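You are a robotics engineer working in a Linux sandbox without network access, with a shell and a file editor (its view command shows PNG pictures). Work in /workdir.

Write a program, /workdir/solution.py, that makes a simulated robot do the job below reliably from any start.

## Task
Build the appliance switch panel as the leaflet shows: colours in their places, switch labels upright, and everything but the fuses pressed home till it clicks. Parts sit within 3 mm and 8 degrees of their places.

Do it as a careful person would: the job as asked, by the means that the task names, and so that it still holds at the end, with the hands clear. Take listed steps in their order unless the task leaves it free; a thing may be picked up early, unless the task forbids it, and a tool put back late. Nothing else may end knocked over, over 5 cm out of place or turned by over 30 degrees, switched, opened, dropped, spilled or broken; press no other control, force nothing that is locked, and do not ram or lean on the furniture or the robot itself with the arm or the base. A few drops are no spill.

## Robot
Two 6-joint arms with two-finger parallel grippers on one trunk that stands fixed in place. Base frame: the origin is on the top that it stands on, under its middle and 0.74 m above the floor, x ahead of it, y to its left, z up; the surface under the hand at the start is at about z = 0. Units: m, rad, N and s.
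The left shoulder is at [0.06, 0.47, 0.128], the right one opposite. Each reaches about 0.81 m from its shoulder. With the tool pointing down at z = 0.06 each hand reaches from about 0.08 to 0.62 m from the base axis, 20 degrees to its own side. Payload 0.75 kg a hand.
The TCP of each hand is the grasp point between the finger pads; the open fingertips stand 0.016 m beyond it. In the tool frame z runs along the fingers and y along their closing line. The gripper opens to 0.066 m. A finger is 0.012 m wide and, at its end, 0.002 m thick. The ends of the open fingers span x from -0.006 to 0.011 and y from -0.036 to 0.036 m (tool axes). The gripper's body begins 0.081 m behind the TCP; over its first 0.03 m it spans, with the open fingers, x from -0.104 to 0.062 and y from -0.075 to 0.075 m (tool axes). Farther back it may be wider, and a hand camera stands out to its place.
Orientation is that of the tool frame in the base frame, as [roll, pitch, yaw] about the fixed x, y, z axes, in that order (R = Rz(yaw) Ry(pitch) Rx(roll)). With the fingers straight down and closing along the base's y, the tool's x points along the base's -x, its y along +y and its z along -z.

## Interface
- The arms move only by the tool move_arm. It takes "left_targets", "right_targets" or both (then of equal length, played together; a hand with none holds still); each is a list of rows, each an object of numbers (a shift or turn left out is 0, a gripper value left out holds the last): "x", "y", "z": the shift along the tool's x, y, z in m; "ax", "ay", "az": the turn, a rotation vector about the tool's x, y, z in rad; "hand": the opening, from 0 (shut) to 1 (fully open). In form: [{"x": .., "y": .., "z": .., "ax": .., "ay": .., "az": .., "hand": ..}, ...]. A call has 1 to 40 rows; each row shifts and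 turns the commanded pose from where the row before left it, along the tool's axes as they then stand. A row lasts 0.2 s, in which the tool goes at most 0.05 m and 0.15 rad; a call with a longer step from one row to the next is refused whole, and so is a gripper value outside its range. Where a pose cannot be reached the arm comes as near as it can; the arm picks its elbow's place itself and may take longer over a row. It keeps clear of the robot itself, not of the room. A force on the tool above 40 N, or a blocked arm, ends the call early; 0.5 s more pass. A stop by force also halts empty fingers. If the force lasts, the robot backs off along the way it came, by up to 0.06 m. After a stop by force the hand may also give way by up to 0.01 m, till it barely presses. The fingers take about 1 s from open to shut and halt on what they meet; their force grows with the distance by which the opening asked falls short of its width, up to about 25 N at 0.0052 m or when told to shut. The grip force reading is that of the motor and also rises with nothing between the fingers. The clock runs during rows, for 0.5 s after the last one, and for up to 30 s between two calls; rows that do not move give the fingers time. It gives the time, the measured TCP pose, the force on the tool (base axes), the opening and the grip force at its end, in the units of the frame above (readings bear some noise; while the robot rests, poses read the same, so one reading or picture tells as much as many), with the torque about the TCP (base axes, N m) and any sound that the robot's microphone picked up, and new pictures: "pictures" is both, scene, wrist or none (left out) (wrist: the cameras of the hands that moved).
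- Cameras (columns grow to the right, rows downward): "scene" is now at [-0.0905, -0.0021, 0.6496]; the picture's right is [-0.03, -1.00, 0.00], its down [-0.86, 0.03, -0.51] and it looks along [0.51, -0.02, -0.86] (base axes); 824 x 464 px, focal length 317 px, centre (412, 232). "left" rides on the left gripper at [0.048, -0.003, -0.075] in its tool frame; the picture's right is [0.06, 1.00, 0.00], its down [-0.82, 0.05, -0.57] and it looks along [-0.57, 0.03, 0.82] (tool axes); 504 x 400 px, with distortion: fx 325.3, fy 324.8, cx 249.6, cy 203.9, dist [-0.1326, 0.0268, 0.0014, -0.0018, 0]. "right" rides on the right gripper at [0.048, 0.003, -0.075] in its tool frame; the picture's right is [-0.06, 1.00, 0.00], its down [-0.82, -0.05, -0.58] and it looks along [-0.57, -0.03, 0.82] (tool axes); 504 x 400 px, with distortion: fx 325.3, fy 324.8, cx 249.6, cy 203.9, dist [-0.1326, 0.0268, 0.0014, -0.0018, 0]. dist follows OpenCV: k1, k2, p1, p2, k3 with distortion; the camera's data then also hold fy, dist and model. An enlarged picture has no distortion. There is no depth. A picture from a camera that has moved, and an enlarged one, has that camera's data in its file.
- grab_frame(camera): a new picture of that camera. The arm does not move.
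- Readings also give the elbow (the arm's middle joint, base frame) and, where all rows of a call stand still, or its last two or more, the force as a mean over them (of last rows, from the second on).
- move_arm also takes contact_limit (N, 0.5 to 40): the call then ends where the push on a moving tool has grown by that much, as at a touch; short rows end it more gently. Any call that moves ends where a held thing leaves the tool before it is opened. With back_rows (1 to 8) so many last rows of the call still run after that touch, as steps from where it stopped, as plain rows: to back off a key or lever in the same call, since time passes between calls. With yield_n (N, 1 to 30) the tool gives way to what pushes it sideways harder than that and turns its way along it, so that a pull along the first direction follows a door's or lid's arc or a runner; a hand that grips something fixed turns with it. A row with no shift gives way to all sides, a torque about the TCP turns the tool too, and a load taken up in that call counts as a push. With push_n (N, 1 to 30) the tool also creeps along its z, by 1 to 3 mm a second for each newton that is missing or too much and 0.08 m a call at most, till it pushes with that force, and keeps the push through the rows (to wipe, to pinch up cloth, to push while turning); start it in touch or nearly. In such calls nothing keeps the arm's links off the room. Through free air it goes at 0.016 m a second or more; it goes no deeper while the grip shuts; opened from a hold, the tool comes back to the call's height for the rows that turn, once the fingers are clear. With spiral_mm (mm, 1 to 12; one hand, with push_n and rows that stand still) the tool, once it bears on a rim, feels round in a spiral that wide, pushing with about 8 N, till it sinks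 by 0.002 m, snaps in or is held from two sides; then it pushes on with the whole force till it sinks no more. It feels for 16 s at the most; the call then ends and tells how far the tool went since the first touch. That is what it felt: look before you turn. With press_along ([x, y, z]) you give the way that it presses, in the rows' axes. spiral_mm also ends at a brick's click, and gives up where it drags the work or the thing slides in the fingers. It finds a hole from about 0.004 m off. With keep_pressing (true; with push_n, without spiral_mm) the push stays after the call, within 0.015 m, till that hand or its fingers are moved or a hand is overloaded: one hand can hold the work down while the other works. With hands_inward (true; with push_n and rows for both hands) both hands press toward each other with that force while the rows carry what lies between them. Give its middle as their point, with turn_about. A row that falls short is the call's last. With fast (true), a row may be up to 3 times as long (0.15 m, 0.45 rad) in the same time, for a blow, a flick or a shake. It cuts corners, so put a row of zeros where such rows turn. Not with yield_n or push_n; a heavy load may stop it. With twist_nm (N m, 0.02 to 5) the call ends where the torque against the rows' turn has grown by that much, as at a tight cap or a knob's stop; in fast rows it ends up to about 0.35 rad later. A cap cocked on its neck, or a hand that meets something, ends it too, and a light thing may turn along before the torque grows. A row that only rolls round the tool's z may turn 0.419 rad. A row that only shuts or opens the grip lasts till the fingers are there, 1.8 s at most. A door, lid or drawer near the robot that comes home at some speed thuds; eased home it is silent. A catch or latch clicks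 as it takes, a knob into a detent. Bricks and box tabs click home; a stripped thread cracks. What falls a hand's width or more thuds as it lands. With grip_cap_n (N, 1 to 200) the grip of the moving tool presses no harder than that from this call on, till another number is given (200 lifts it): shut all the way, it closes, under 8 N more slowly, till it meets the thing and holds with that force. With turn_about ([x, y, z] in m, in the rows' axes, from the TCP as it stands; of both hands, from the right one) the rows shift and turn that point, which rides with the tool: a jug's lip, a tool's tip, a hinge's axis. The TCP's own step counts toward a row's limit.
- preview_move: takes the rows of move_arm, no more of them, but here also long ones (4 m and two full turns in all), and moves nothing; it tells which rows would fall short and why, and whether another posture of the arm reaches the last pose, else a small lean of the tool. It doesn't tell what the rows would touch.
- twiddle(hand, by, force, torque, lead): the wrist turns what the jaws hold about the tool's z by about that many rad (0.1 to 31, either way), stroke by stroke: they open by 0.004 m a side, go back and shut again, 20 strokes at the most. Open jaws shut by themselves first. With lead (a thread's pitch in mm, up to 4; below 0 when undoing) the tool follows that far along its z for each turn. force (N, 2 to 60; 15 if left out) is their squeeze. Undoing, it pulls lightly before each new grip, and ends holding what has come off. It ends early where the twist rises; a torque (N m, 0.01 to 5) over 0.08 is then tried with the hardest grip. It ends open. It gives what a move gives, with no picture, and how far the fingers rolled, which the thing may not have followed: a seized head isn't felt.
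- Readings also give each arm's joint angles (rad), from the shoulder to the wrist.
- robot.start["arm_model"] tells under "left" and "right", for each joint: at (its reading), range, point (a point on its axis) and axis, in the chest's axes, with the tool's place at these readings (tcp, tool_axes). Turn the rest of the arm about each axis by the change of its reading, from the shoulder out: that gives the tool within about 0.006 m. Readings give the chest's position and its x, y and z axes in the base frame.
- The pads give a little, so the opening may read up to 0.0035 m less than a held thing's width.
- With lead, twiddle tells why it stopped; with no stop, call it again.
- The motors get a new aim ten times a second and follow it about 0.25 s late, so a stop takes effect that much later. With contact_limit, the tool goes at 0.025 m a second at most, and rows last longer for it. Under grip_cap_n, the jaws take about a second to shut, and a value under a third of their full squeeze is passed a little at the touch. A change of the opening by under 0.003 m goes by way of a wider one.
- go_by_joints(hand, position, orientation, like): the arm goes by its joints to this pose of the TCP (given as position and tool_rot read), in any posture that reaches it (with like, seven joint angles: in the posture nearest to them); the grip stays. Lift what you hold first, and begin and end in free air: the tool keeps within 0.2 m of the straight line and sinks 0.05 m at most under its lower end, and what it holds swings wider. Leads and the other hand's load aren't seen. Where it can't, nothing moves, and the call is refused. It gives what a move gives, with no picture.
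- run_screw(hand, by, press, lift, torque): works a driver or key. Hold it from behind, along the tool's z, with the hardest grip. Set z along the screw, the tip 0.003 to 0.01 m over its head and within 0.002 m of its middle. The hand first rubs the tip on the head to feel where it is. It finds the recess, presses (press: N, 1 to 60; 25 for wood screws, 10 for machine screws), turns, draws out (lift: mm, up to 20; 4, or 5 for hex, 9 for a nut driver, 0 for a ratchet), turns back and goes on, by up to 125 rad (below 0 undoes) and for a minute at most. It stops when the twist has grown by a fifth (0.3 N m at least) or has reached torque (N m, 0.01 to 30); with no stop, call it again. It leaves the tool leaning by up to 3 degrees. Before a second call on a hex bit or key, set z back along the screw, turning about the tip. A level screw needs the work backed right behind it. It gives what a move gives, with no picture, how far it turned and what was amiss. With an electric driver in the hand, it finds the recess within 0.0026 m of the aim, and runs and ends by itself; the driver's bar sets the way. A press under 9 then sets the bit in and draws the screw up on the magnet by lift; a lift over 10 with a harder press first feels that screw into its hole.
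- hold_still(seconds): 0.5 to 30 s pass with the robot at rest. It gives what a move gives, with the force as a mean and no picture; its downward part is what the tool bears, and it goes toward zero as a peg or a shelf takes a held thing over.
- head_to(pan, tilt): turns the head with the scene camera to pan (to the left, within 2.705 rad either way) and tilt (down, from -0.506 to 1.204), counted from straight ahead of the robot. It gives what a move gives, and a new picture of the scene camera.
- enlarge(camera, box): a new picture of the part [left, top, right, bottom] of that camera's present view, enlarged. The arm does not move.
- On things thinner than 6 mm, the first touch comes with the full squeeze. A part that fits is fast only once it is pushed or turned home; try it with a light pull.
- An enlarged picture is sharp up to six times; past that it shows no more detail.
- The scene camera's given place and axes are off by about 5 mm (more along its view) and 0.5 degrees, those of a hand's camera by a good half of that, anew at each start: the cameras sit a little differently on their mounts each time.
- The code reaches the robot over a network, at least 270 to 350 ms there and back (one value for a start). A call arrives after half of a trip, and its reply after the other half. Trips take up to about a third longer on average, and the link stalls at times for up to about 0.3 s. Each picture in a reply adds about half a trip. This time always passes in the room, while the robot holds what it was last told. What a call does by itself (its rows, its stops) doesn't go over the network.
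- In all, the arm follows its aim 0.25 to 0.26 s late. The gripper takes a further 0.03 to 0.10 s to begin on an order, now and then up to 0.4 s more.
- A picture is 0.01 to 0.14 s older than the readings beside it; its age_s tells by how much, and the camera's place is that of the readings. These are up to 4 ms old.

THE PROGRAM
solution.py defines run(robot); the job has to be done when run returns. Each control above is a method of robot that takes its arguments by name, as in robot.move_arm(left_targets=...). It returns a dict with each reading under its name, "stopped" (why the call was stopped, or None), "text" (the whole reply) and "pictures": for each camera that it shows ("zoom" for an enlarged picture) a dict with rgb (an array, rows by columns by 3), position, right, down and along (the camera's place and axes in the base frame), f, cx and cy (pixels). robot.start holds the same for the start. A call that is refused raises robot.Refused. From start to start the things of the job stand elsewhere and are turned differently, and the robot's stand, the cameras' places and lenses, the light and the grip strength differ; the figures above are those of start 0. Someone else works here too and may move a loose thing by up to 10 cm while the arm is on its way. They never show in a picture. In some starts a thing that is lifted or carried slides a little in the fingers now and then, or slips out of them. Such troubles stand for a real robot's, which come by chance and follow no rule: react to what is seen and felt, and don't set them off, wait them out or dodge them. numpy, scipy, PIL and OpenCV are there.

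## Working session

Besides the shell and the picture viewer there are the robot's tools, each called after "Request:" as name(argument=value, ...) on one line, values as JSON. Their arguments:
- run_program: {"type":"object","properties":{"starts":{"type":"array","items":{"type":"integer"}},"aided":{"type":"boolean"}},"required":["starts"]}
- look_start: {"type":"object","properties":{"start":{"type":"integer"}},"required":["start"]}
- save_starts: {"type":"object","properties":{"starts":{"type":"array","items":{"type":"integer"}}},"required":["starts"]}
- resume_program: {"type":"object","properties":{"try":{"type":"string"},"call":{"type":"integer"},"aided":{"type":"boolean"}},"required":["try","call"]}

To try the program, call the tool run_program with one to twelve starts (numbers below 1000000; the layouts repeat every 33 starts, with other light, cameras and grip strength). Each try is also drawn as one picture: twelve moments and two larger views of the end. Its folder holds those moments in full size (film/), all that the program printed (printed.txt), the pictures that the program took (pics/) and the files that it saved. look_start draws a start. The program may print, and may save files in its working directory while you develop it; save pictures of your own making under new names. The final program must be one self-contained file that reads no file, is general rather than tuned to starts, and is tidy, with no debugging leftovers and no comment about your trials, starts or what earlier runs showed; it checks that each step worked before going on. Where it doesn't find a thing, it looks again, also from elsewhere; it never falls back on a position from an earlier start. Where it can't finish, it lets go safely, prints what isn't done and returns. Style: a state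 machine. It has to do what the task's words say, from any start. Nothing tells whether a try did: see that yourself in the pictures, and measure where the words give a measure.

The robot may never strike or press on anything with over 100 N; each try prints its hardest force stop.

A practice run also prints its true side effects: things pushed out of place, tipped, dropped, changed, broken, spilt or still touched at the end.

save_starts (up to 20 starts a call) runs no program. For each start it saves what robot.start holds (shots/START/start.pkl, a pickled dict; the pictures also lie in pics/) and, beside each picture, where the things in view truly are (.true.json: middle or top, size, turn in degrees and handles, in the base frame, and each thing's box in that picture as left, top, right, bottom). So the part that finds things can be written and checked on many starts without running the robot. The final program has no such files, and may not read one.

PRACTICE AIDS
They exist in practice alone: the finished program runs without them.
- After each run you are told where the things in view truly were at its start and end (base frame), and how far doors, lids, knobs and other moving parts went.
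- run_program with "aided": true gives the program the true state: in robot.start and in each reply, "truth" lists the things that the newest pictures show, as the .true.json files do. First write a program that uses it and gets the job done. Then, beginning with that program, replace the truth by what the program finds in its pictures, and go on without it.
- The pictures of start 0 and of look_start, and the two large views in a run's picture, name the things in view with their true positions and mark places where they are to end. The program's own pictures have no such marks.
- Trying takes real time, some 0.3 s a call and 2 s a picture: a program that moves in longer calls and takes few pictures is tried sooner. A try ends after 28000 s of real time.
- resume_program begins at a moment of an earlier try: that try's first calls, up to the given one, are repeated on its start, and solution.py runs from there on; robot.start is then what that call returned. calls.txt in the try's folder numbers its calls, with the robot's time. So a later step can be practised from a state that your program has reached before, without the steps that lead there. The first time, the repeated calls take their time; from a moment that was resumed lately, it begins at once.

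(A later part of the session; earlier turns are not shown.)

```bash
cd /workdir && cat src/c_vision.py; cat dev/vt.py
```

```text
# ---------------------------------------------------------------- edge models

class Shape:
    """A rigid thing as edges that a camera can see and convex solids that hide edges. Built in mm."""

    def __init__(self, spacing):
        self.spacing = spacing
        self.rows = np.zeros((0, 16))
        self.walls = []
        self.solids = []
        self.corners = []

    def _add(self, points, along, face_a, face_b, bright, weight):
        n = len(points)
        parts = [np.broadcast_to(p, (n, 3)) for p in (np.asarray(points) * MM, along, face_a, face_b, bright)]
        self.rows = np.vstack([self.rows, np.column_stack(parts + [np.full(n, weight)])])

    def line(self, a, b, face_a, face_b, bright=(0, 0, 0), weight=1.0, count=None):
        """A straight edge between two faces; bright points to its brighter side where that is known."""
        a, b = np.array(a, float), np.array(b, float)
        n = count or max(2, round(norm(b - a) / self.spacing))
        share = (np.arange(n) + 1.0) / (n + 1)
        self._add(a + share[:, None] * (b - a), unit(b - a), face_a, face_b, bright, weight)

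    def rect(self, centre, size, faces=((0, 1), (0, 1)), bright=0, weight=1.0, rot=None):
        """A level rectangle between two faces, each given by the outward and upward part of its normal."""
        rot = np.eye(3) if rot is None else rot
        half = np.array([size[0], size[1], 0.0]) / 2
        for out, side in ((EX, EY), (-EX, EY), (EY, EX), (-EY, EX)):
            self.line(centre + rot @ ((out - side) * half), centre + rot @ ((out + side) * half),
                      *(rot @ (out * a + EZ * b) for a, b in faces), rot @ out * bright, weight)

    def ring(self, centre, diameter, faces=((0, 1), (0, 1)), bright=0, weight=1.0):
        n = max(12, round(math.pi * diameter / self.spacing))
        angle = (np.arange(n) + 0.5) * 2 * math.pi / n
        out = np.column_stack([np.cos(angle), np.sin(angle), np.zeros(n)])
        self._add(centre + out * diameter / 2, np.cross(EZ, out), *(out * a + EZ * b for a, b in faces),
                  out * bright, weight)

    def posts(self, size, low, high, weight=1.0, bevel=0.0):
        """The four upright edges of a box, each split in two by a bevel."""
        for sx, sy in product((-1, 1), repeat=2):
            x, y, slant = sx * size[0] / 2, sy * size[1] / 2, unit(np.array([sx, sy, 0.0]))
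            edges = [(x, y - sy * bevel, EX * sx, slant), (x - sx * bevel, y, slant, EY * sy)]
            for x, y, face_a, face_b in edges if bevel else [(x, y, EX * sx, EY * sy)]:
                self.line((x, y, low), (x, y, high), face_a, face_b, weight=weight)

    def wall(self, diameter, low, high, weight=1.0, at=(0, 0)):
        """The wall of an upright cylinder, whose outline depends on the viewpoint."""
        n = max(2, round((high - low) / self.spacing))
        heights = low + (np.arange(n) + 1.0) / (n + 1) * (high - low)
        self.walls.append((np.array([at[0], at[1], 0.0]) * MM, diameter / 2 * MM, heights * MM, weight))

    def tier(self, size, low, high, under=0.0, over=0.0, weight=1.0, at=(0, 0)):
        """A drum (size is its diameter) or a box with bevels at its foot and top; None leaves that end bare."""
        rim = self.ring if np.isscalar(size) else self.rect
        size, slant, levels = np.array(size, float), math.sqrt(0.5), []
        for z, bevel, up in ((low, under, -1), (high, over, 1)):
            if bevel:
                rim((*at, z), size - 2 * bevel, ((0, up), (slant, slant * up)), weight=weight)
                rim((*at, z - up * bevel), size, ((1, 0), (slant, slant * up)), weight=weight)
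            elif bevel is not None:
                rim((*at, z), size, ((0, up), (1, 0)), weight=weight)
            levels += [(z, size - 2 * (bevel or 0)), (z - up * (bevel or 0), size)]
        if size.ndim:
            self.posts(size, levels[1][0], levels[3][0], weight, min(over or under or 0, 0.5))
            outline = np.array(list(product((-0.5, 0.5), repeat=2)))
        else:
            self.wall(size, levels[1][0], levels[3][0], weight, at)
            outline = np.array([(math.cos(a), math.sin(a)) for a in np.arange(16) * math.pi / 8]) / 2
        self.solid([(*(point + at), z) for z, width in levels for point in outline * width])

    def solid(self, points):
        points = np.asarray(points, float) * MM
        self.solids.append(np.unique(ConvexHull(points).equations.round(7), axis=0))
        self.corners.append(points)

    def box(self, size, low, high, at=(0, 0)):
        self.solid([(at[0] + sx * size[0] / 2, at[1] + sy * size[1] / 2, z)
                    for sx, sy, z in product((-1, 1), (-1, 1), (low, high))])

    def join(self, other, frame):
        """Takes in another upright shape at this frame."""
        rows = other.rows.copy()
        rows[:, :15] = (rows[:, :15].reshape(-1, 3) @ frame[:3, :3].T).reshape(-1, 15)
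        rows[:, :3] += frame[:3, 3]
        self.rows = np.vstack([self.rows, rows])
        self.walls += [(carry(frame, at), *rest) for at, *rest in other.walls]
        self.solids += [planes @ inverse(frame) for planes in other.solids]
        self.corners += [carry(frame, points) for points in other.corners]
        return self

    def edges(self, eye):
        """Rows of point, direction, two faces, bright side and weight that face the eye."""
        sight = unit(eye - self.rows[:, :3])
        facing = np.sort([(sight * self.rows[:, 6:9]).sum(1), (sight * self.rows[:, 9:12]).sum(1)], axis=0)
        alike = (self.rows[:, 6:9] * self.rows[:, 9:12]).sum(1)
        rows = self.rows.copy()
        rows[(facing[0] > 0.1) & (alike > 0.5) & (alike < 0.9), 15] *= 0.25
        found = [rows[facing[1] > np.where(alike > 0.9, 0.12, 0.0)]]
        for at, radius, heights, weight in self.walls:
            away = norm((eye - at)[:2])
            if away < 1.2 * radius:
                continue
            for sign in (-1, 1):
                angle = math.atan2(*(eye - at)[1::-1]) + sign * math.acos(radius / away)
                rows = np.zeros((len(heights), 16))
                rows[:, :3] = at + radius * np.array([math.cos(angle), math.sin(angle), 0]) + heights[:, None] * EZ
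                rows[:, 3:6], rows[:, 15] = EZ, weight
                found.append(rows)
        return np.vstack(found)

    def hides(self, eye, points, margin):
        """Which of the points lie behind the solids, grown by margin, as seen from the eye."""
        hidden = np.zeros(len(points), bool)
        rays = points - eye
        ways = unit(rays)
        for planes, corners in zip(self.solids, self.corners):
            middle = corners.mean(0)
            radius = np.linalg.norm(corners - middle, axis=1).max() + 2 * abs(margin)
            near = ~hidden & ((ways @ (middle - eye)) ** 2 > norm(middle - eye) ** 2 - radius ** 2)
            rate = rays[near] @ planes[:, :3].T
            rate[np.abs(rate) < 1e-12] = 1e-12
            reach = -(planes[:, :3] @ eye + planes[:, 3] - margin) / rate
            enter = np.where(rate < 0, reach, 0).max(1)
            hidden[near] = enter < np.minimum(np.where(rate > 0, reach, 9).min(1), 1)
        return hidden

    def distance(self, points, limit):
        """How far each point lies outside the solids, up to limit; too little near their edges, never too much."""
        out = np.full(len(points), limit)
        every = np.vstack(self.corners)
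        close = np.flatnonzero(((points > every.min(0) - limit) & (points < every.max(0) + limit)).all(1))
        for planes, corners in zip(self.solids, self.corners) if len(close) else ():
            near = close[((points[close] > corners.min(0) - limit) & (points[close] < corners.max(0) + limit)).all(1)]
            out[near] = np.minimum(out[near], (points[near] @ planes[:, :3].T + planes[:, 3]).max(1))
        return out


class View:
    """A picture with its lens and the frame of its camera (x right, y down, z ahead)."""

    def __init__(self, picture, frame):
        self.rgb = np.ascontiguousarray(picture["rgb"])
        self.soft = cv2.GaussianBlur(self.rgb.astype(np.float32), (0, 0), 0.7)
        self.focal = np.array([picture["f"], picture.get("fy", picture["f"])], float)
        self.centre = np.array([picture["cx"], picture["cy"]], float) - 0.5
        self.dist = np.array(picture["dist"], float) if picture.get("dist") is not None else np.zeros(5)
        self.size = np.array(self.rgb.shape[1::-1])
        self.frame = frame
        self._maps = None

    @property
    def eye(self):
        return self.frame[:3, 3]

    def crop(self, pixel, radius):
        """The part of this view round a pixel, and where its corner lies."""
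        left, top = np.clip(np.round(pixel - radius), 0, self.size - 8).astype(int)
        right, bottom = np.clip(np.round(pixel + radius), (left + 8, top + 8), self.size).astype(int)
        part = copy.copy(self)
        part.rgb, part.soft = self.rgb[top:bottom, left:right], self.soft[top:bottom, left:right]
        part.centre, part.size, part._maps = self.centre - (left, top), np.array([right - left, bottom - top]), None
        return part, np.s_[top:bottom, left:right]

    def scale(self, point):
        """Pixels to the metre at a point."""
        return self.focal[0] / max((point - self.eye) @ self.frame[:3, 2], 0.02)

    def outline(self, things, grow=0):
        """A mask of the pixels that these pairs of shape and frame cover, grown by so many pixels."""
        mask = np.zeros(self.size[::-1], np.uint8)
        for shape, frame in things:
            for corners in shape.corners:
                points = carry(frame, corners)
                depth = (points - self.eye) @ self.frame[:3, 2]
                if depth.max() > 0.02 and depth.min() < 0.02:
                    front, back = points[depth >= 0.02, None], points[depth < 0.02]
                    share = (depth[depth >= 0.02, None] - 0.02) / (depth[depth >= 0.02, None] - depth[depth < 0.02])
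                    points = np.vstack([front[:, 0], (front + share[..., None] * (back - front)).reshape(-1, 3)])
                if depth.max() > 0.02:
                    hull = cv2.convexHull(np.round(self.project(points) * 8).astype(np.int32))
                    cv2.fillConvexPoly(mask, hull, 1, shift=3)
        return grown(mask, grow)

    def project(self, points):
        local = (np.atleast_2d(points) - self.eye) @ self.frame[:3, :3]
        x, y = np.clip(local[:, :2] / np.maximum(local[:, 2:], 1e-4), -4, 4).T
        k1, k2, p1, p2, _ = self.dist
        r2 = x * x + y * y
        radial = 1 + k1 * r2 + k2 * r2 * r2
        bent = np.column_stack([x * radial + 2 * p1 * x * y + p2 * (r2 + 2 * x * x),
                                y * radial + p1 * (r2 + 2 * y * y) + 2 * p2 * x * y])
        return bent * self.focal + self.centre

    def rays(self, pixels):
        plain = (np.atleast_2d(pixels) - self.centre) / self.focal
        plain = cv2.undistortPoints(plain[:, None, :].astype(np.float64), np.eye(3), self.dist)[:, 0]
        return unit(np.column_stack([plain, np.ones(len(plain))])) @ self.frame[:3, :3].T

    def on_level(self, pixels, height):
        rays = self.rays(pixels)
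        return self.eye + rays * (height - self.eye[2]) / np.minimum(rays[:, 2:], -1e-3)

    def inside(self, pixels, border=3):
        return ((pixels > border) & (pixels < self.size - 1 - border)).all(-1)

    def colours(self, pixels):
        pixels = np.asarray(pixels, np.float32)
        grid = pixels.reshape(len(pixels), -1, 2)
        out = cv2.remap(self.soft, grid[..., 0], grid[..., 1], cv2.INTER_LINEAR, borderMode=cv2.BORDER_REPLICATE)
        return out.reshape(pixels.shape[:-1] + (3,))

    def edge_maps(self):
        """How edge-like each pixel is across twelve directions: brightening, then either way."""
        if self._maps is None:
            gx, gy = (cv2.Sobel(self.soft, -1, *d, ksize=3, scale=1 / 8) for d in ((1, 0), (0, 1)))
            floor = edge_floor(self.soft.mean(2))
            total = np.sqrt((gx * gx + gy * gy).mean(2)) + 1e-3
            rising, falling, either = [], [], []
            for angle in np.arange(12) * math.pi / 12:
                slope = gx * math.cos(angle) + gy * math.sin(angle)
                size = np.sqrt((slope * slope).mean(2))
                like = (size / total) ** 8 * size ** 2 / (size ** 2 + 2 * floor ** 2)
                up = slope.sum(2) > 0
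                for maps, layer in ((rising, like * up), (falling, like * ~up), (either, like)):
                    maps.append(cv2.GaussianBlur(layer.astype(np.float32), (0, 0), 1.6))
            self._maps = np.array(rising + falling + either)
        return self._maps


def grown(mask, pixels):
    disc = cv2.getStructuringElement(cv2.MORPH_ELLIPSE, (2 * round(abs(pixels)) + 1,) * 2)
    return (cv2.dilate if pixels > 0 else cv2.erode)(mask.astype(np.uint8), disc).astype(bool)


def edge_floor(brightness):
    return 1.0 + 0.016 * brightness


class Trace:
    """The edge points of a shape that one view should show, and where the picture has edges near them."""

    def __init__(self, view, shape, frame, blockers=()):
        eye = carry(inverse(frame), view.eye)
        rows = shape.edges(eye)
        rows = rows[~shape.hides(eye, rows[:, :3], -0.25 * MM)]
        points = carry(frame, rows[:, :3])
        keep = view.inside(view.project(points)) & ((points - view.eye) @ view.frame[:3, 2] > 0.02)
        for other, place, margin in blockers:
            back = inverse(place)
            keep[keep] = ~other.hides(carry(back, view.eye), carry(back, points[keep]), margin)
        self.view, self.rows = view, rows[keep]
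        self.place(frame)

    def place(self, frame):
        view, rot = self.view, frame[:3, :3]
        self.points = carry(frame, self.rows[:, :3])
        self.pixels = view.project(self.points)
        run = view.project(self.points + self.rows[:, 3:6] @ rot.T * 1e-4) - self.pixels
        self.along = unit(run)
        self.across = self.along[:, ::-1] * (1, -1)
        side = view.project(self.points + self.rows[:, 12:15] @ rot.T * 1e-4) - self.pixels
        self.sign = np.sign((side * self.across).sum(1).round(9))
        self.weight = self.rows[:, 15]

    def measure(self, reach):
        """Offset to the likeliest edge within reach pixels of each point, and how clear that edge is."""
        steps = np.arange(-math.ceil(reach) - 2, math.ceil(reach) + 2.1, 0.5)
        line = self.pixels[:, None] + steps[None, :, None] * self.across[:, None]
        profile = sum(self.view.colours(line + k * self.along[:, None]) for k in (-1.5, 0, 1.5)) / 3
        slope = profile[:, 2:] - profile[:, :-2]
        size = np.sqrt((slope * slope).mean(2))
        floor = edge_floor(profile[:, 1:-1].mean(2))
        left, mid, right = size[:, :-2], size[:, 1:-1], size[:, 2:]
        offset = steps[2:-2] + 0.25 * (left - right) / np.minimum(left - 2 * mid + right, -1e-6)
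        clear = mid ** 2 / (mid ** 2 + 2 * floor[:, 1:-1] ** 2) * (mid >= left) * (mid > right)
        clear *= self.sign[:, None] * slope[:, 1:-1].sum(2) >= 0
        merit = clear * (mid + 1e-6) ** 0.3 * np.exp(-(steps[2:-2] / reach) ** 2) * (np.abs(offset) < reach + 0.5)
        best = (np.arange(len(merit)), merit.argmax(1))
        found = merit[best] > 0
        return offset[best] * found, clear[best] * found

    def slopes(self, pivot):
        """Pixels across each edge for a shift of the shape and a turn about the pivot."""
        view = self.view
        local = (self.points - view.eye) @ view.frame[:3, :3]
        side = self.across * view.focal / local[:, 2:]
        shift = np.column_stack([side, -(side * local[:, :2]).sum(1) / local[:, 2]]) @ view.frame[:3, :3].T
        return np.hstack([shift, np.cross(self.points - pivot, shift)])


class Fit:
    """A fitted frame, the share of its expected edges that were found and what they tell about it."""

    def __init__(self, frame, share=0.0, count=0, told=None):
        self.frame, self.share, self.count = frame, share, count
        self.told = np.zeros((6, 6)) if told is None else told


def belief(shift, angle, axes=None):
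    """The information matrix of a guess that is good to these spreads along and about the axes."""
    axes = np.kron(np.eye(2), np.eye(3) if axes is None else axes)
    spread = np.r_[np.broadcast_to(shift, 3), np.broadcast_to(angle, 3)]
    return axes @ np.diag(spread ** -2.0) @ axes.T


def refine(views, shape, frame, trust, guess=None, blockers=(), reaches=(5, 3, 2, 1.5)):
    """Moves the frame till the shape's edges lie on those of the views; trust ties it to the guess."""
    guess = frame if guess is None else guess
    fit = Fit(frame)
    for reach in reaches:
        traces = [t for t in (Trace(v, shape, frame, blockers) for v in views) if len(t.rows)]
        if not traces:
            return Fit(frame)
        for _ in range(3):
            slopes = np.vstack([t.slopes(frame[:3, 3]) for t in traces])
            offset, clear = np.hstack([t.measure(reach) for t in traces])
            weight = np.hstack([t.weight for t in traces])
            step, pull = np.zeros(6), trust @ gap(frame, guess)
            for _ in range(4):
                miss = offset - slopes @ step
                scale = 0.3 * reach
                vote = weight * clear / (1 + (miss / scale) ** 2) ** 1.5 / (3 * scale) ** 2
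                told = (slopes.T * vote) @ slopes
                step = np.linalg.solve(told + trust, (slopes.T * vote) @ offset + pull)
            frame = nudged(frame, step)
            for trace in traces:
                trace.place(frame)
        hit = np.minimum(1.5 * clear, 1) * np.exp(-(miss / 1.2) ** 2)
        fit = Fit(frame, float(hit @ weight / weight.sum()), len(weight), told)
    return fit


def slide(view, shape, frame, blockers, reach):
    """The best score of the shape's edges when slid up to reach pixels, and the frame swung there."""
    trace = Trace(view, shape, frame, blockers)
    if len(trace.rows) < 12:
        return 0.0, frame
    pick = np.linspace(0, len(trace.rows) - 1, min(len(trace.rows), 260)).astype(int)
    sign = trace.sign[pick]
    across = trace.across[pick] * np.where(sign < 0, -1, 1)[:, None]
    layer = np.round(np.arctan2(across[:, 1], across[:, 0]) * 12 / math.pi).astype(int) % 24
    layer = np.where(sign == 0, 24 + layer % 12, layer)
    maps, reach = view.edge_maps(), int(reach)
    score = np.zeros((2 * reach + 1, 2 * reach + 1), np.float32)
    width, height = view.size
    for (u, v), k, weight in zip(np.round(trace.pixels[pick]).astype(int), layer, trace.weight[pick]):
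        u0, v0 = max(u - reach, 0), max(v - reach, 0)
        u1, v1 = min(u + reach + 1, width), min(v + reach + 1, height)
        score[v0 - v + reach:v1 - v + reach, u0 - u + reach:u1 - u + reach] += weight * maps[k, v0:v1, u0:u1]
    dv, du = np.unravel_index(score.argmax(), score.shape)
    middle = trace.pixels.mean(0)
    before, after = view.rays([middle, middle + (du - reach, dv - reach)])
    swing = pose(view.eye) @ pose(rot=turn(np.cross(before, after))) @ pose(-view.eye)
    return float(score.max() / trace.weight[pick].sum()), swing @ frame


def search(views, shape, guess, trust, reach, blockers=(), rolls=(0,), depths=(0,), starts=None, keep=3):
    """Finds the shape near the guess: slides it over the first view, then refines the best places."""
    view, tried = views[0], []
    for start, roll, depth in product(starts or [guess], rolls, depths):
        sight = unit(start[:3, 3] - view.eye)
        tried.append(slide(view, shape, nudged(start, np.r_[sight * depth, sight * roll]), blockers, reach))
    tried.sort(key=lambda t: -t[0])
    fits = [refine(views, shape, frame, trust, guess, blockers) for _, frame in tried[:keep]]
    return max(fits, key=lambda f: f.share)


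import json,glob,pickle,sys
from PIL import Image
for f in sorted(glob.glob('/workdir/src/*.py')): exec(open(f).read())
def loadpic(run,n):
    d=glob.glob(f'/workdir/runs/{run}*')[0]
    f=glob.glob(f'{d}/pics/{n:03d}_*.png')[0]
    p=json.load(open(f[:-4]+'.json')); p['rgb']=np.array(Image.open(f).convert('RGB')); return p
def camframe(p):
    R=np.column_stack([p['right'],p['down'],p['along']]); u,_,vt=np.linalg.svd(R); return pose(p['position'],u@vt)
def loadview(run,n):
    p=loadpic(run,n); return View(p,camframe(p))
def overlay(view,items,k=2,crop=False,text=''):
    im=cv2.resize(view.rgb,None,fx=k,fy=k,interpolation=cv2.INTER_CUBIC)
    im=(255*(im/255.)**0.75).astype(np.uint8); allp=[]
    for it in items:
        shape,frame=it[:2]; bl=it[2] if len(it)>2 else ()
        t=Trace(view,shape,frame,bl)
        if not len(t.rows): continue
        off,cl=t.measure(1.5); allp.append(t.pixels)
        for p,o,c in zip(t.pixels,off,cl):
            q=(p+.5)*k-.5
            cv2.circle(im,tuple(np.round(q*16).astype(int)),12,(0,255,255) if c>.4 and abs(o)<1 else (255,0,255),-1,cv2.LINE_AA,4)
    if crop and allp:
        P=np.vstack(allp)*k; a=np.maximum(P.min(0)-25,0).astype(int); b=(P.max(0)+25).astype(int); im=im[a[1]:b[1],a[0]:b[0]].copy()
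    cv2.putText(im,text,(3,14),0,.45,(255,255,0),1,cv2.LINE_AA)
    return im
def sheet(ims,out='/workdir/dev/m.png',W=1800):
    x=y=h=0; pos=[]
    for im in ims:
        if x+im.shape[1]>W: x=0;y+=h;h=0
        pos.append((x,y)); x+=im.shape[1]; h=max(h,im.shape[0])
    S=np.zeros((y+h,max(p[0]+i.shape[1] for p,i in zip(pos,ims)),3),np.uint8)
    for (x,y),im in zip(pos,ims): S[y:y+im.shape[0],x:x+im.shape[1]]=im
    Image.fromarray(S).save(out)
def fitdims(mk,D,keys,views,frames,trust=None,reaches=(4,3,2,2,1.5,1.5,1.5),sig=2.0,blockers=None):
    D=dict(D); D0=dict(D); frames=list(frames); nk=len(keys)
    trust=belief(.02,10*DEG) if trust is None else trust
    for reach in reaches:
        s=mk(D); ss=[mk({**D,k:D[k]+1e-4}) for k in keys]
        n=nk+6*len(views); H=np.zeros((n,n)); g=np.zeros(n); rs=[]
        for i,(V,F) in enumerate(zip(views,frames)):
            bl=blockers[i] if blockers else ()
            t=Trace(V,s,F,bl); off,cl=t.measure(reach); J=np.zeros((len(off),n))
            J[:,nk+6*i:nk+6*i+6]=t.slopes(F[:3,3])
            for j,s2 in enumerate(ss):
                t2=Trace(V,s2,F,bl)
                if len(t2.rows)==len(t.rows): J[:,j]=((t2.pixels-t.pixels)*t.across).sum(1)/1e-4
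            w=t.weight*cl/(1+(off/(.5*reach))**2)**1.5
            H+=(J.T*w)@J; g+=(J.T*w)@off; H[nk+6*i:nk+6*i+6,nk+6*i:nk+6*i+6]+=trust
            rs.append(np.sqrt((w*off**2).sum()/w.sum()))
        H[:nk,:nk]+=np.eye(nk)/sig**2; g[:nk]+=np.array([D0[k]-D[k] for k in keys])/sig**2
        x=np.linalg.solve(H,g)
        for j,k in enumerate(keys): D[k]+=x[j]
        frames=[nudged(F,x[nk+6*i:nk+6*i+6]) for i,F in enumerate(frames)]
    sd=np.sqrt(np.diag(np.linalg.inv(H)))
    print('  '.join(f'{k}={D[k]:.2f}({sd[j]:.2f})' for j,k in enumerate(keys)),' rms',np.round(rs,2))
    return D,frames
SH={'left':np.array([.06,.47,.128]),'right':np.array([.06,-.47,.128])}
def loadlog(run): return pickle.load(open(glob.glob(f'/workdir/runs/{run}*/log.pkl')[0],'rb'))
def rpose(d,a): return pose(d[a+'_position'],Rotation.from_euler('xyz',d[a+'_tool_rot']).as_matrix())
def rjoints(d,a): return np.array(d[a+'_joint angles'])[[0,1,3,4,5,6]]*([-1,1,1,-1,1,-1] if a=='left' else 1)
np.set_printoptions(linewidth=200,suppress=True,precision=3)
def runpics(run):
    "pairs of (log entry, camera name, View) in order"
    d=glob.glob(f'/workdir/runs/{run}*')[0]; L=loadlog(run)
    fs=sorted(glob.glob(d+'/pics/*.png'),key=lambda f:int(f.split('/')[-1].split('_')[0])); out=[]; i=0
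    groups={}
    for f in fs: groups.setdefault(int(f.split('/')[-1].split('_')[0]),[]).append(f)
    ents=[e for e in L if e['pics']]; last=None; k=0; keys=sorted(groups)
    for e in L:
        if 'left_position' in e: last=e
        if e['pics']:
            for f in groups[keys[k]]:
                cam=f.split('_')[-1][:-4]; out.append((e,last,cam,f))
            k+=1
    return out
def fview(f,e,cam):
    p=dict(e['pics'][cam]); p['rgb']=np.array(Image.open(f).convert('RGB')); return View(p,camframe(p))
def scat(x,y,c=None,title='',w=300,h=260):
    x=np.array(x,float);y=np.array(y,float); im=np.full((h,w,3),255,np.uint8)
    if len(x)==0: return im
    x0,x1,y0,y1=x.min(),x.max()+1e-9,y.min(),y.max()+1e-9
    tp=lambda a,b:(int(10+(a-x0)/(x1-x0)*(w-20)),int(h-22-(b-y0)/(y1-y0)*(h-44)))
    cv2.line(im,tp(x0,0),tp(x1,0),(190,190,190)); cv2.line(im,tp(0,y0),tp(0,y1),(190,190,190))
    for i in range(len(x)): cv2.circle(im,tp(x[i],y[i]),2,(0,0,0) if c is None else [(0,0,255),(255,0,0),(0,160,0),(200,140,0)][int(c[i])],-1)
    cv2.putText(im,f'{title} y {y0:.3g}..{y1:.3g}',(3,12),0,.42,(0,0,0)); cv2.putText(im,f'x {x0:.3g}..{x1:.3g}',(3,h-4),0,.42,(0,0,0)); cv2.rectangle(im,(0,0),(w-1,h-1),(0,0,0))
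    return im
def grav(sh,q):
    T,P,A=links(sh,q); tau=np.zeros(6)
    for m,c,first in((.8,(P[1]+P[2])/2,1),(.6,(P[2]+P[3])/2,2),(.2,P[4],2),(.9,P[4]+.08*T[:3,2],5)):
        for j in range(first+1): tau[j]+=np.cross(c-P[j],[0,0,-9.81*m])@A[j]
    return tau
U=np.array([1e3,1e3,1e3,1/DEG,1/DEG,1/DEG])

def rundir(run): return sorted(glob.glob(f'/workdir/runs/{run}*'))[0]
def unflat(o):
    if isinstance(o,tuple) and len(o)==2 and isinstance(o[0],str) and o[0]=='SHAPE':
        s=Shape(1); s.__dict__.update(o[1]); return s
    if isinstance(o,(list,tuple)): return type(o)(unflat(x) for x in o)
    if isinstance(o,dict): return {k:unflat(v) for k,v in o.items()}
    return o
def loadfits(run):
    d=rundir(run); F=unflat(pickle.load(open(d+'/fits.pkl','rb')))
    for f in F: f['dir']=d
    return F
def pview(d,name,meta,frame):
    p=dict(meta); p['rgb']=np.array(Image.open(glob.glob(f'{d}/p{name}.*')[0]).convert('RGB')); v=View(p,frame); v.name=name; return v
def fitview(f,i=0): return pview(f['dir'],*f['views'][i])
def fitblockers(f):
    a=f['a']; return f['k'].get('blockers',a[3] if len(a)>3 else ())
def showfits(F,ns,k=1,crop=False,W=2020):
    ims=[]
    for n in ns:
        fs=[f for f in F if f['n']==n]
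        for name in dict.fromkeys(f['views'][0][0] for f in fs):
            g=[f for f in fs if f['views'][0][0]==name]; v=fitview(g[0]); items=[]
            for f in g:
                to=v.frame@inverse(f['views'][0][2]); items.append((f['shape'],to@f['frame'],[(s,to@p,m) for s,p,m in fitblockers(f)]))
            ims.append(overlay(v,items,k,crop,f"{n} "+' '.join('%.2f'%f['share'] for f in g)))
    sheet(ims,W=W)
def showpics(run,ns,k=1,W=2020):
    ims=[]
    for n in ns:
        for f in sorted(glob.glob(f'{rundir(run)}/p{n:04d}_*')):
            im=cv2.resize(np.array(Image.open(f).convert('RGB')),None,fx=k,fy=k,interpolation=cv2.INTER_CUBIC); im=(255*(im/255.)**0.8).astype(np.uint8)
            cv2.putText(im,str(n),(3,14),0,.5,(255,255,0),1,cv2.LINE_AA); ims.append(im)
    sheet(ims,W=W)
def aims_of(L,a,start):
    T=rpose(start,a); aim=pose(T[:3,3]+5*MM*EZ,tool_rot(tool_heading(T))); out=[]
    for e in L:
        for r in e['kw'].get(a+'_targets',[]):
            aim=aim@pose([r.get(k,0) for k in 'xyz'],turn([r.get('a'+k,0) for k in 'xyz']))
        if a+'_targets' in e['kw'] and (e.get('stopped') or any('out of reach' in k for k in e)): aim=rpose(e,a)
        out.append(aim)
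    return out

def bigview(s,run='009'):
    d=f'/workdir/runs/{run}_start{s}'; L=pickle.load(open(d+'/log.pkl','rb')); st=pickle.load(open(d+'/cal.pkl','rb'))
    T=[np.array(Image.open(f'{d}/p{n:04d}_zoom.png').convert('RGB')) for n in range(6,15)]
    p=dict(L[9]['pics']['zoom']); p['rgb']=np.vstack([np.hstack(T[3*i:3*i+3]) for i in range(3)]); p['cx']+=824; p['cy']+=464
    return View(p,camframe(p)@nudged(np.eye(4),st[42:48])), nudged(np.eye(4),st[36:42])
def things(s): return json.load(open(f'/workdir/shots/{s}/pics/000_scene.true.json'))['things']
SURVEYS=(1,3,5,10,11,14,17,19)
```

```bash
cd /workdir && grep -E "==|!!|withdraw|inspect|survey >.*missing \[\(" runs/011_start10/log.txt | cut -c1-200 | head -120
```

```text
[34] plan > approach == grey switch yoke -> grey switch yoke | right tilt 10 yaw 90>90 open 61 cost 0.6 at [235.  88.  14.] 
[53]    !! heard: snap
[55] press > inspect  
[57] inspect > audit share 0.93 [-0.38 -0.02  0.27  0.07 -0.1  -0.1 ] 
[64] plan > approach == grey fuse yoke -> grey fuse yoke | right tilt 15 yaw 90>90 open 61 cost 1.0 at [314.  87.  15.] 
[87]    !! heard: snap
[89] press > inspect  
[91] inspect > audit share 0.96 [ 0.07 -0.3   0.18  0.01  0.07 -0.03] 
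[98] plan > approach == orange switch -> orange switch for place 1 | left tilt 15 yaw -79>-90 open 47 cost 0.4 at [307. 266.  -0.] 
[122]    !! heard: snap, pop
[134] press > inspect  
[139] inspect > press share 0.81 [-0.1  -0.18 -0.2   0.66  0.03  0.34] 
[150] press > inspect  
[155] inspect > press share 0.83 [-0.19  0.01 -0.12  0.72  0.25  0.1 ] 
[166] press > inspect  
[171] inspect > press share 0.84 [0.01 0.22 0.11 1.04 0.17 0.32] 
[182] press > inspect  
[184] inspect > audit share 0.80 [-0.26 -0.8  -0.31 -0.07  0.34  0.04] 
[191] plan > approach == blue switch -> blue switch for place 2 | left tilt 26 yaw -16>-90 open 47 cost 1.0 at [137. 262.  -0.] 
[209]    !! heard: snap
[230]    !! heard: snap, pop
[242] press > inspect  
[247] inspect > press share 0.80 [-0.04 -2.13 -0.96 -1.75  0.12 -0.03] 
[258] press > inspect  
[263] inspect > press share 0.78 [-0.27 -1.17 -0.15 -1.47  0.29 -0.16] 
[274] press > inspect  
[279] inspect > press share 0.77 [-0.05 -1.04 -0.26 -1.26  0.03 -0.12] 
[290] press > inspect  
[292] inspect > audit share 0.81 [ 0.16 -2.03 -0.8  -1.7   0.03  0.02] 
[299] plan > approach == green switch -> green switch for place 3 | left tilt 29 yaw -148>-90 open 47 cost 1.7 at [270. 326.  -1.] 
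[327]    !! heard: snap
[366] set_down > withdraw  
[368] withdraw > survey  
[375] plan > approach == yellow switch -> yellow switch for place 4 | right tilt -10 yaw 46>90 open 47 cost 0.5 at [93. 28.  2.] 
[382] grasp > withdraw opening 47.2 
[384] withdraw > survey  
[391] plan > approach == green switch -> green switch for place 3 | right tilt 5 yaw 89>90 open 47 cost 0.0 at [146.  76.  -1.] 
[410]    !! heard: snap
[413] press > inspect  
[415] inspect > audit share 0.73 [-0.03  0.01  0.27  0.33  0.02  0.1 ] 
[422] plan > approach == yellow switch -> yellow switch for place 4 | right tilt 20 yaw -134>-90 open 47 cost 1.1 at [93. 28.  2.] 
[450]    !! heard: snap
[453] press > inspect  
[455] inspect > audit share 0.73 [ 0.09 -0.4   0.37 -1.03 -0.3  -0.48] 
[462] plan > approach == orange barrel -> orange barrel for place 1 | left tilt 25 yaw -45>-60 open 36 cost 0.7 at [485.  48.  -1.] 
[493]    !! heard: snap
[496] press > inspect  
[498] inspect > audit share 0.87 [-0.07  0.14 -0.06  0.12  0.1   0.07] 
[505] plan > approach == blue barrel -> blue barrel for place 2 | right tilt 10 yaw 45>60 open 36 cost 0.0 at [439. -33.  -2.] 
[511] grasp > withdraw opening 35.7 
[513] withdraw > survey  
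[520] plan > approach == green barrel -> green barrel for place 3 | left tilt 35 yaw -30>-75 open 36 cost 1.9 at [512. 258.  -2.] 
[579]    !! stopped in row 4 (left hand): the force on the tool passed its limit at 42 N (the readings are from after the stop); the commanded pose is now the measured one
[580]    !! stopped in row 3 (left hand): the force on the tool passed its limit at 52 N (the readings are from after the stop); the commanded pose is now the measured one
[581]    !! stopped in row 3 (left hand): the force on the tool passed its limit at 54 N (the readings are from after the stop); the commanded pose is now the measured one
[581] set_down > withdraw  
[583] withdraw > survey  
[592] survey > search 12 parts, missing [('barrel', 'green')], clutter [[665.0, -644.0], [168.0, 98.0], [723.0, 556.0]] 
[594] plan > approach == yellow barrel -> bench [0.13 0.02] | left tilt 5 yaw -30>-90 open 36 cost 3.0 at [479. 150.  -0.] 
[605] set_down > withdraw  
[607] withdraw > survey  
[614] survey > search 12 parts, missing [('barrel', 'green')], clutter [[665.0, -644.0], [168.0, 99.0], [724.0, 556.0]] 
[616] plan > approach == blue barrel -> blue barrel for place 2 | right tilt 10 yaw 75>60 open 36 cost 0.1 at [439. -32.  -3.] 
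[622] grasp > withdraw opening 35.8 
[624] withdraw > survey  
[631] survey > search 12 parts, missing [('barrel', 'green')], clutter [[665.0, -644.0], [168.0, 98.0], [724.0, 556.0]] 
[633] plan > approach == yellow barrel -> yellow barrel for place 4 | right tilt 5 yaw 105>45 open 36 cost 0.0 at [130.  17.   0.] 
[656]    !! heard: snap
[659] press > inspect  
[661] inspect > audit share 0.79 [-0.1   0.21  0.47  0.69  0.05  0.02] 
[668] survey > plan 11 parts, missing [('barrel', 'green')], clutter [[665.0, -644.0], [168.0, 98.0], [722.0, 556.0]] 
[668] plan > approach == blue barrel -> blue barrel for place 2 | right tilt 10 yaw 14>60 open 36 cost 0.1 at [440. -34.  -3.] 
[694]    !! heard: snap
[697] press > inspect  
[699] inspect > audit share 0.73 [-0.1  -0.41  0.7  -0.01  0.29 -0.09] 
[706] survey > plan 10 parts, missing [('barrel', 'green')], clutter [[665.0, -644.0], [168.0, 98.0], [723.0, 556.0]] 
```

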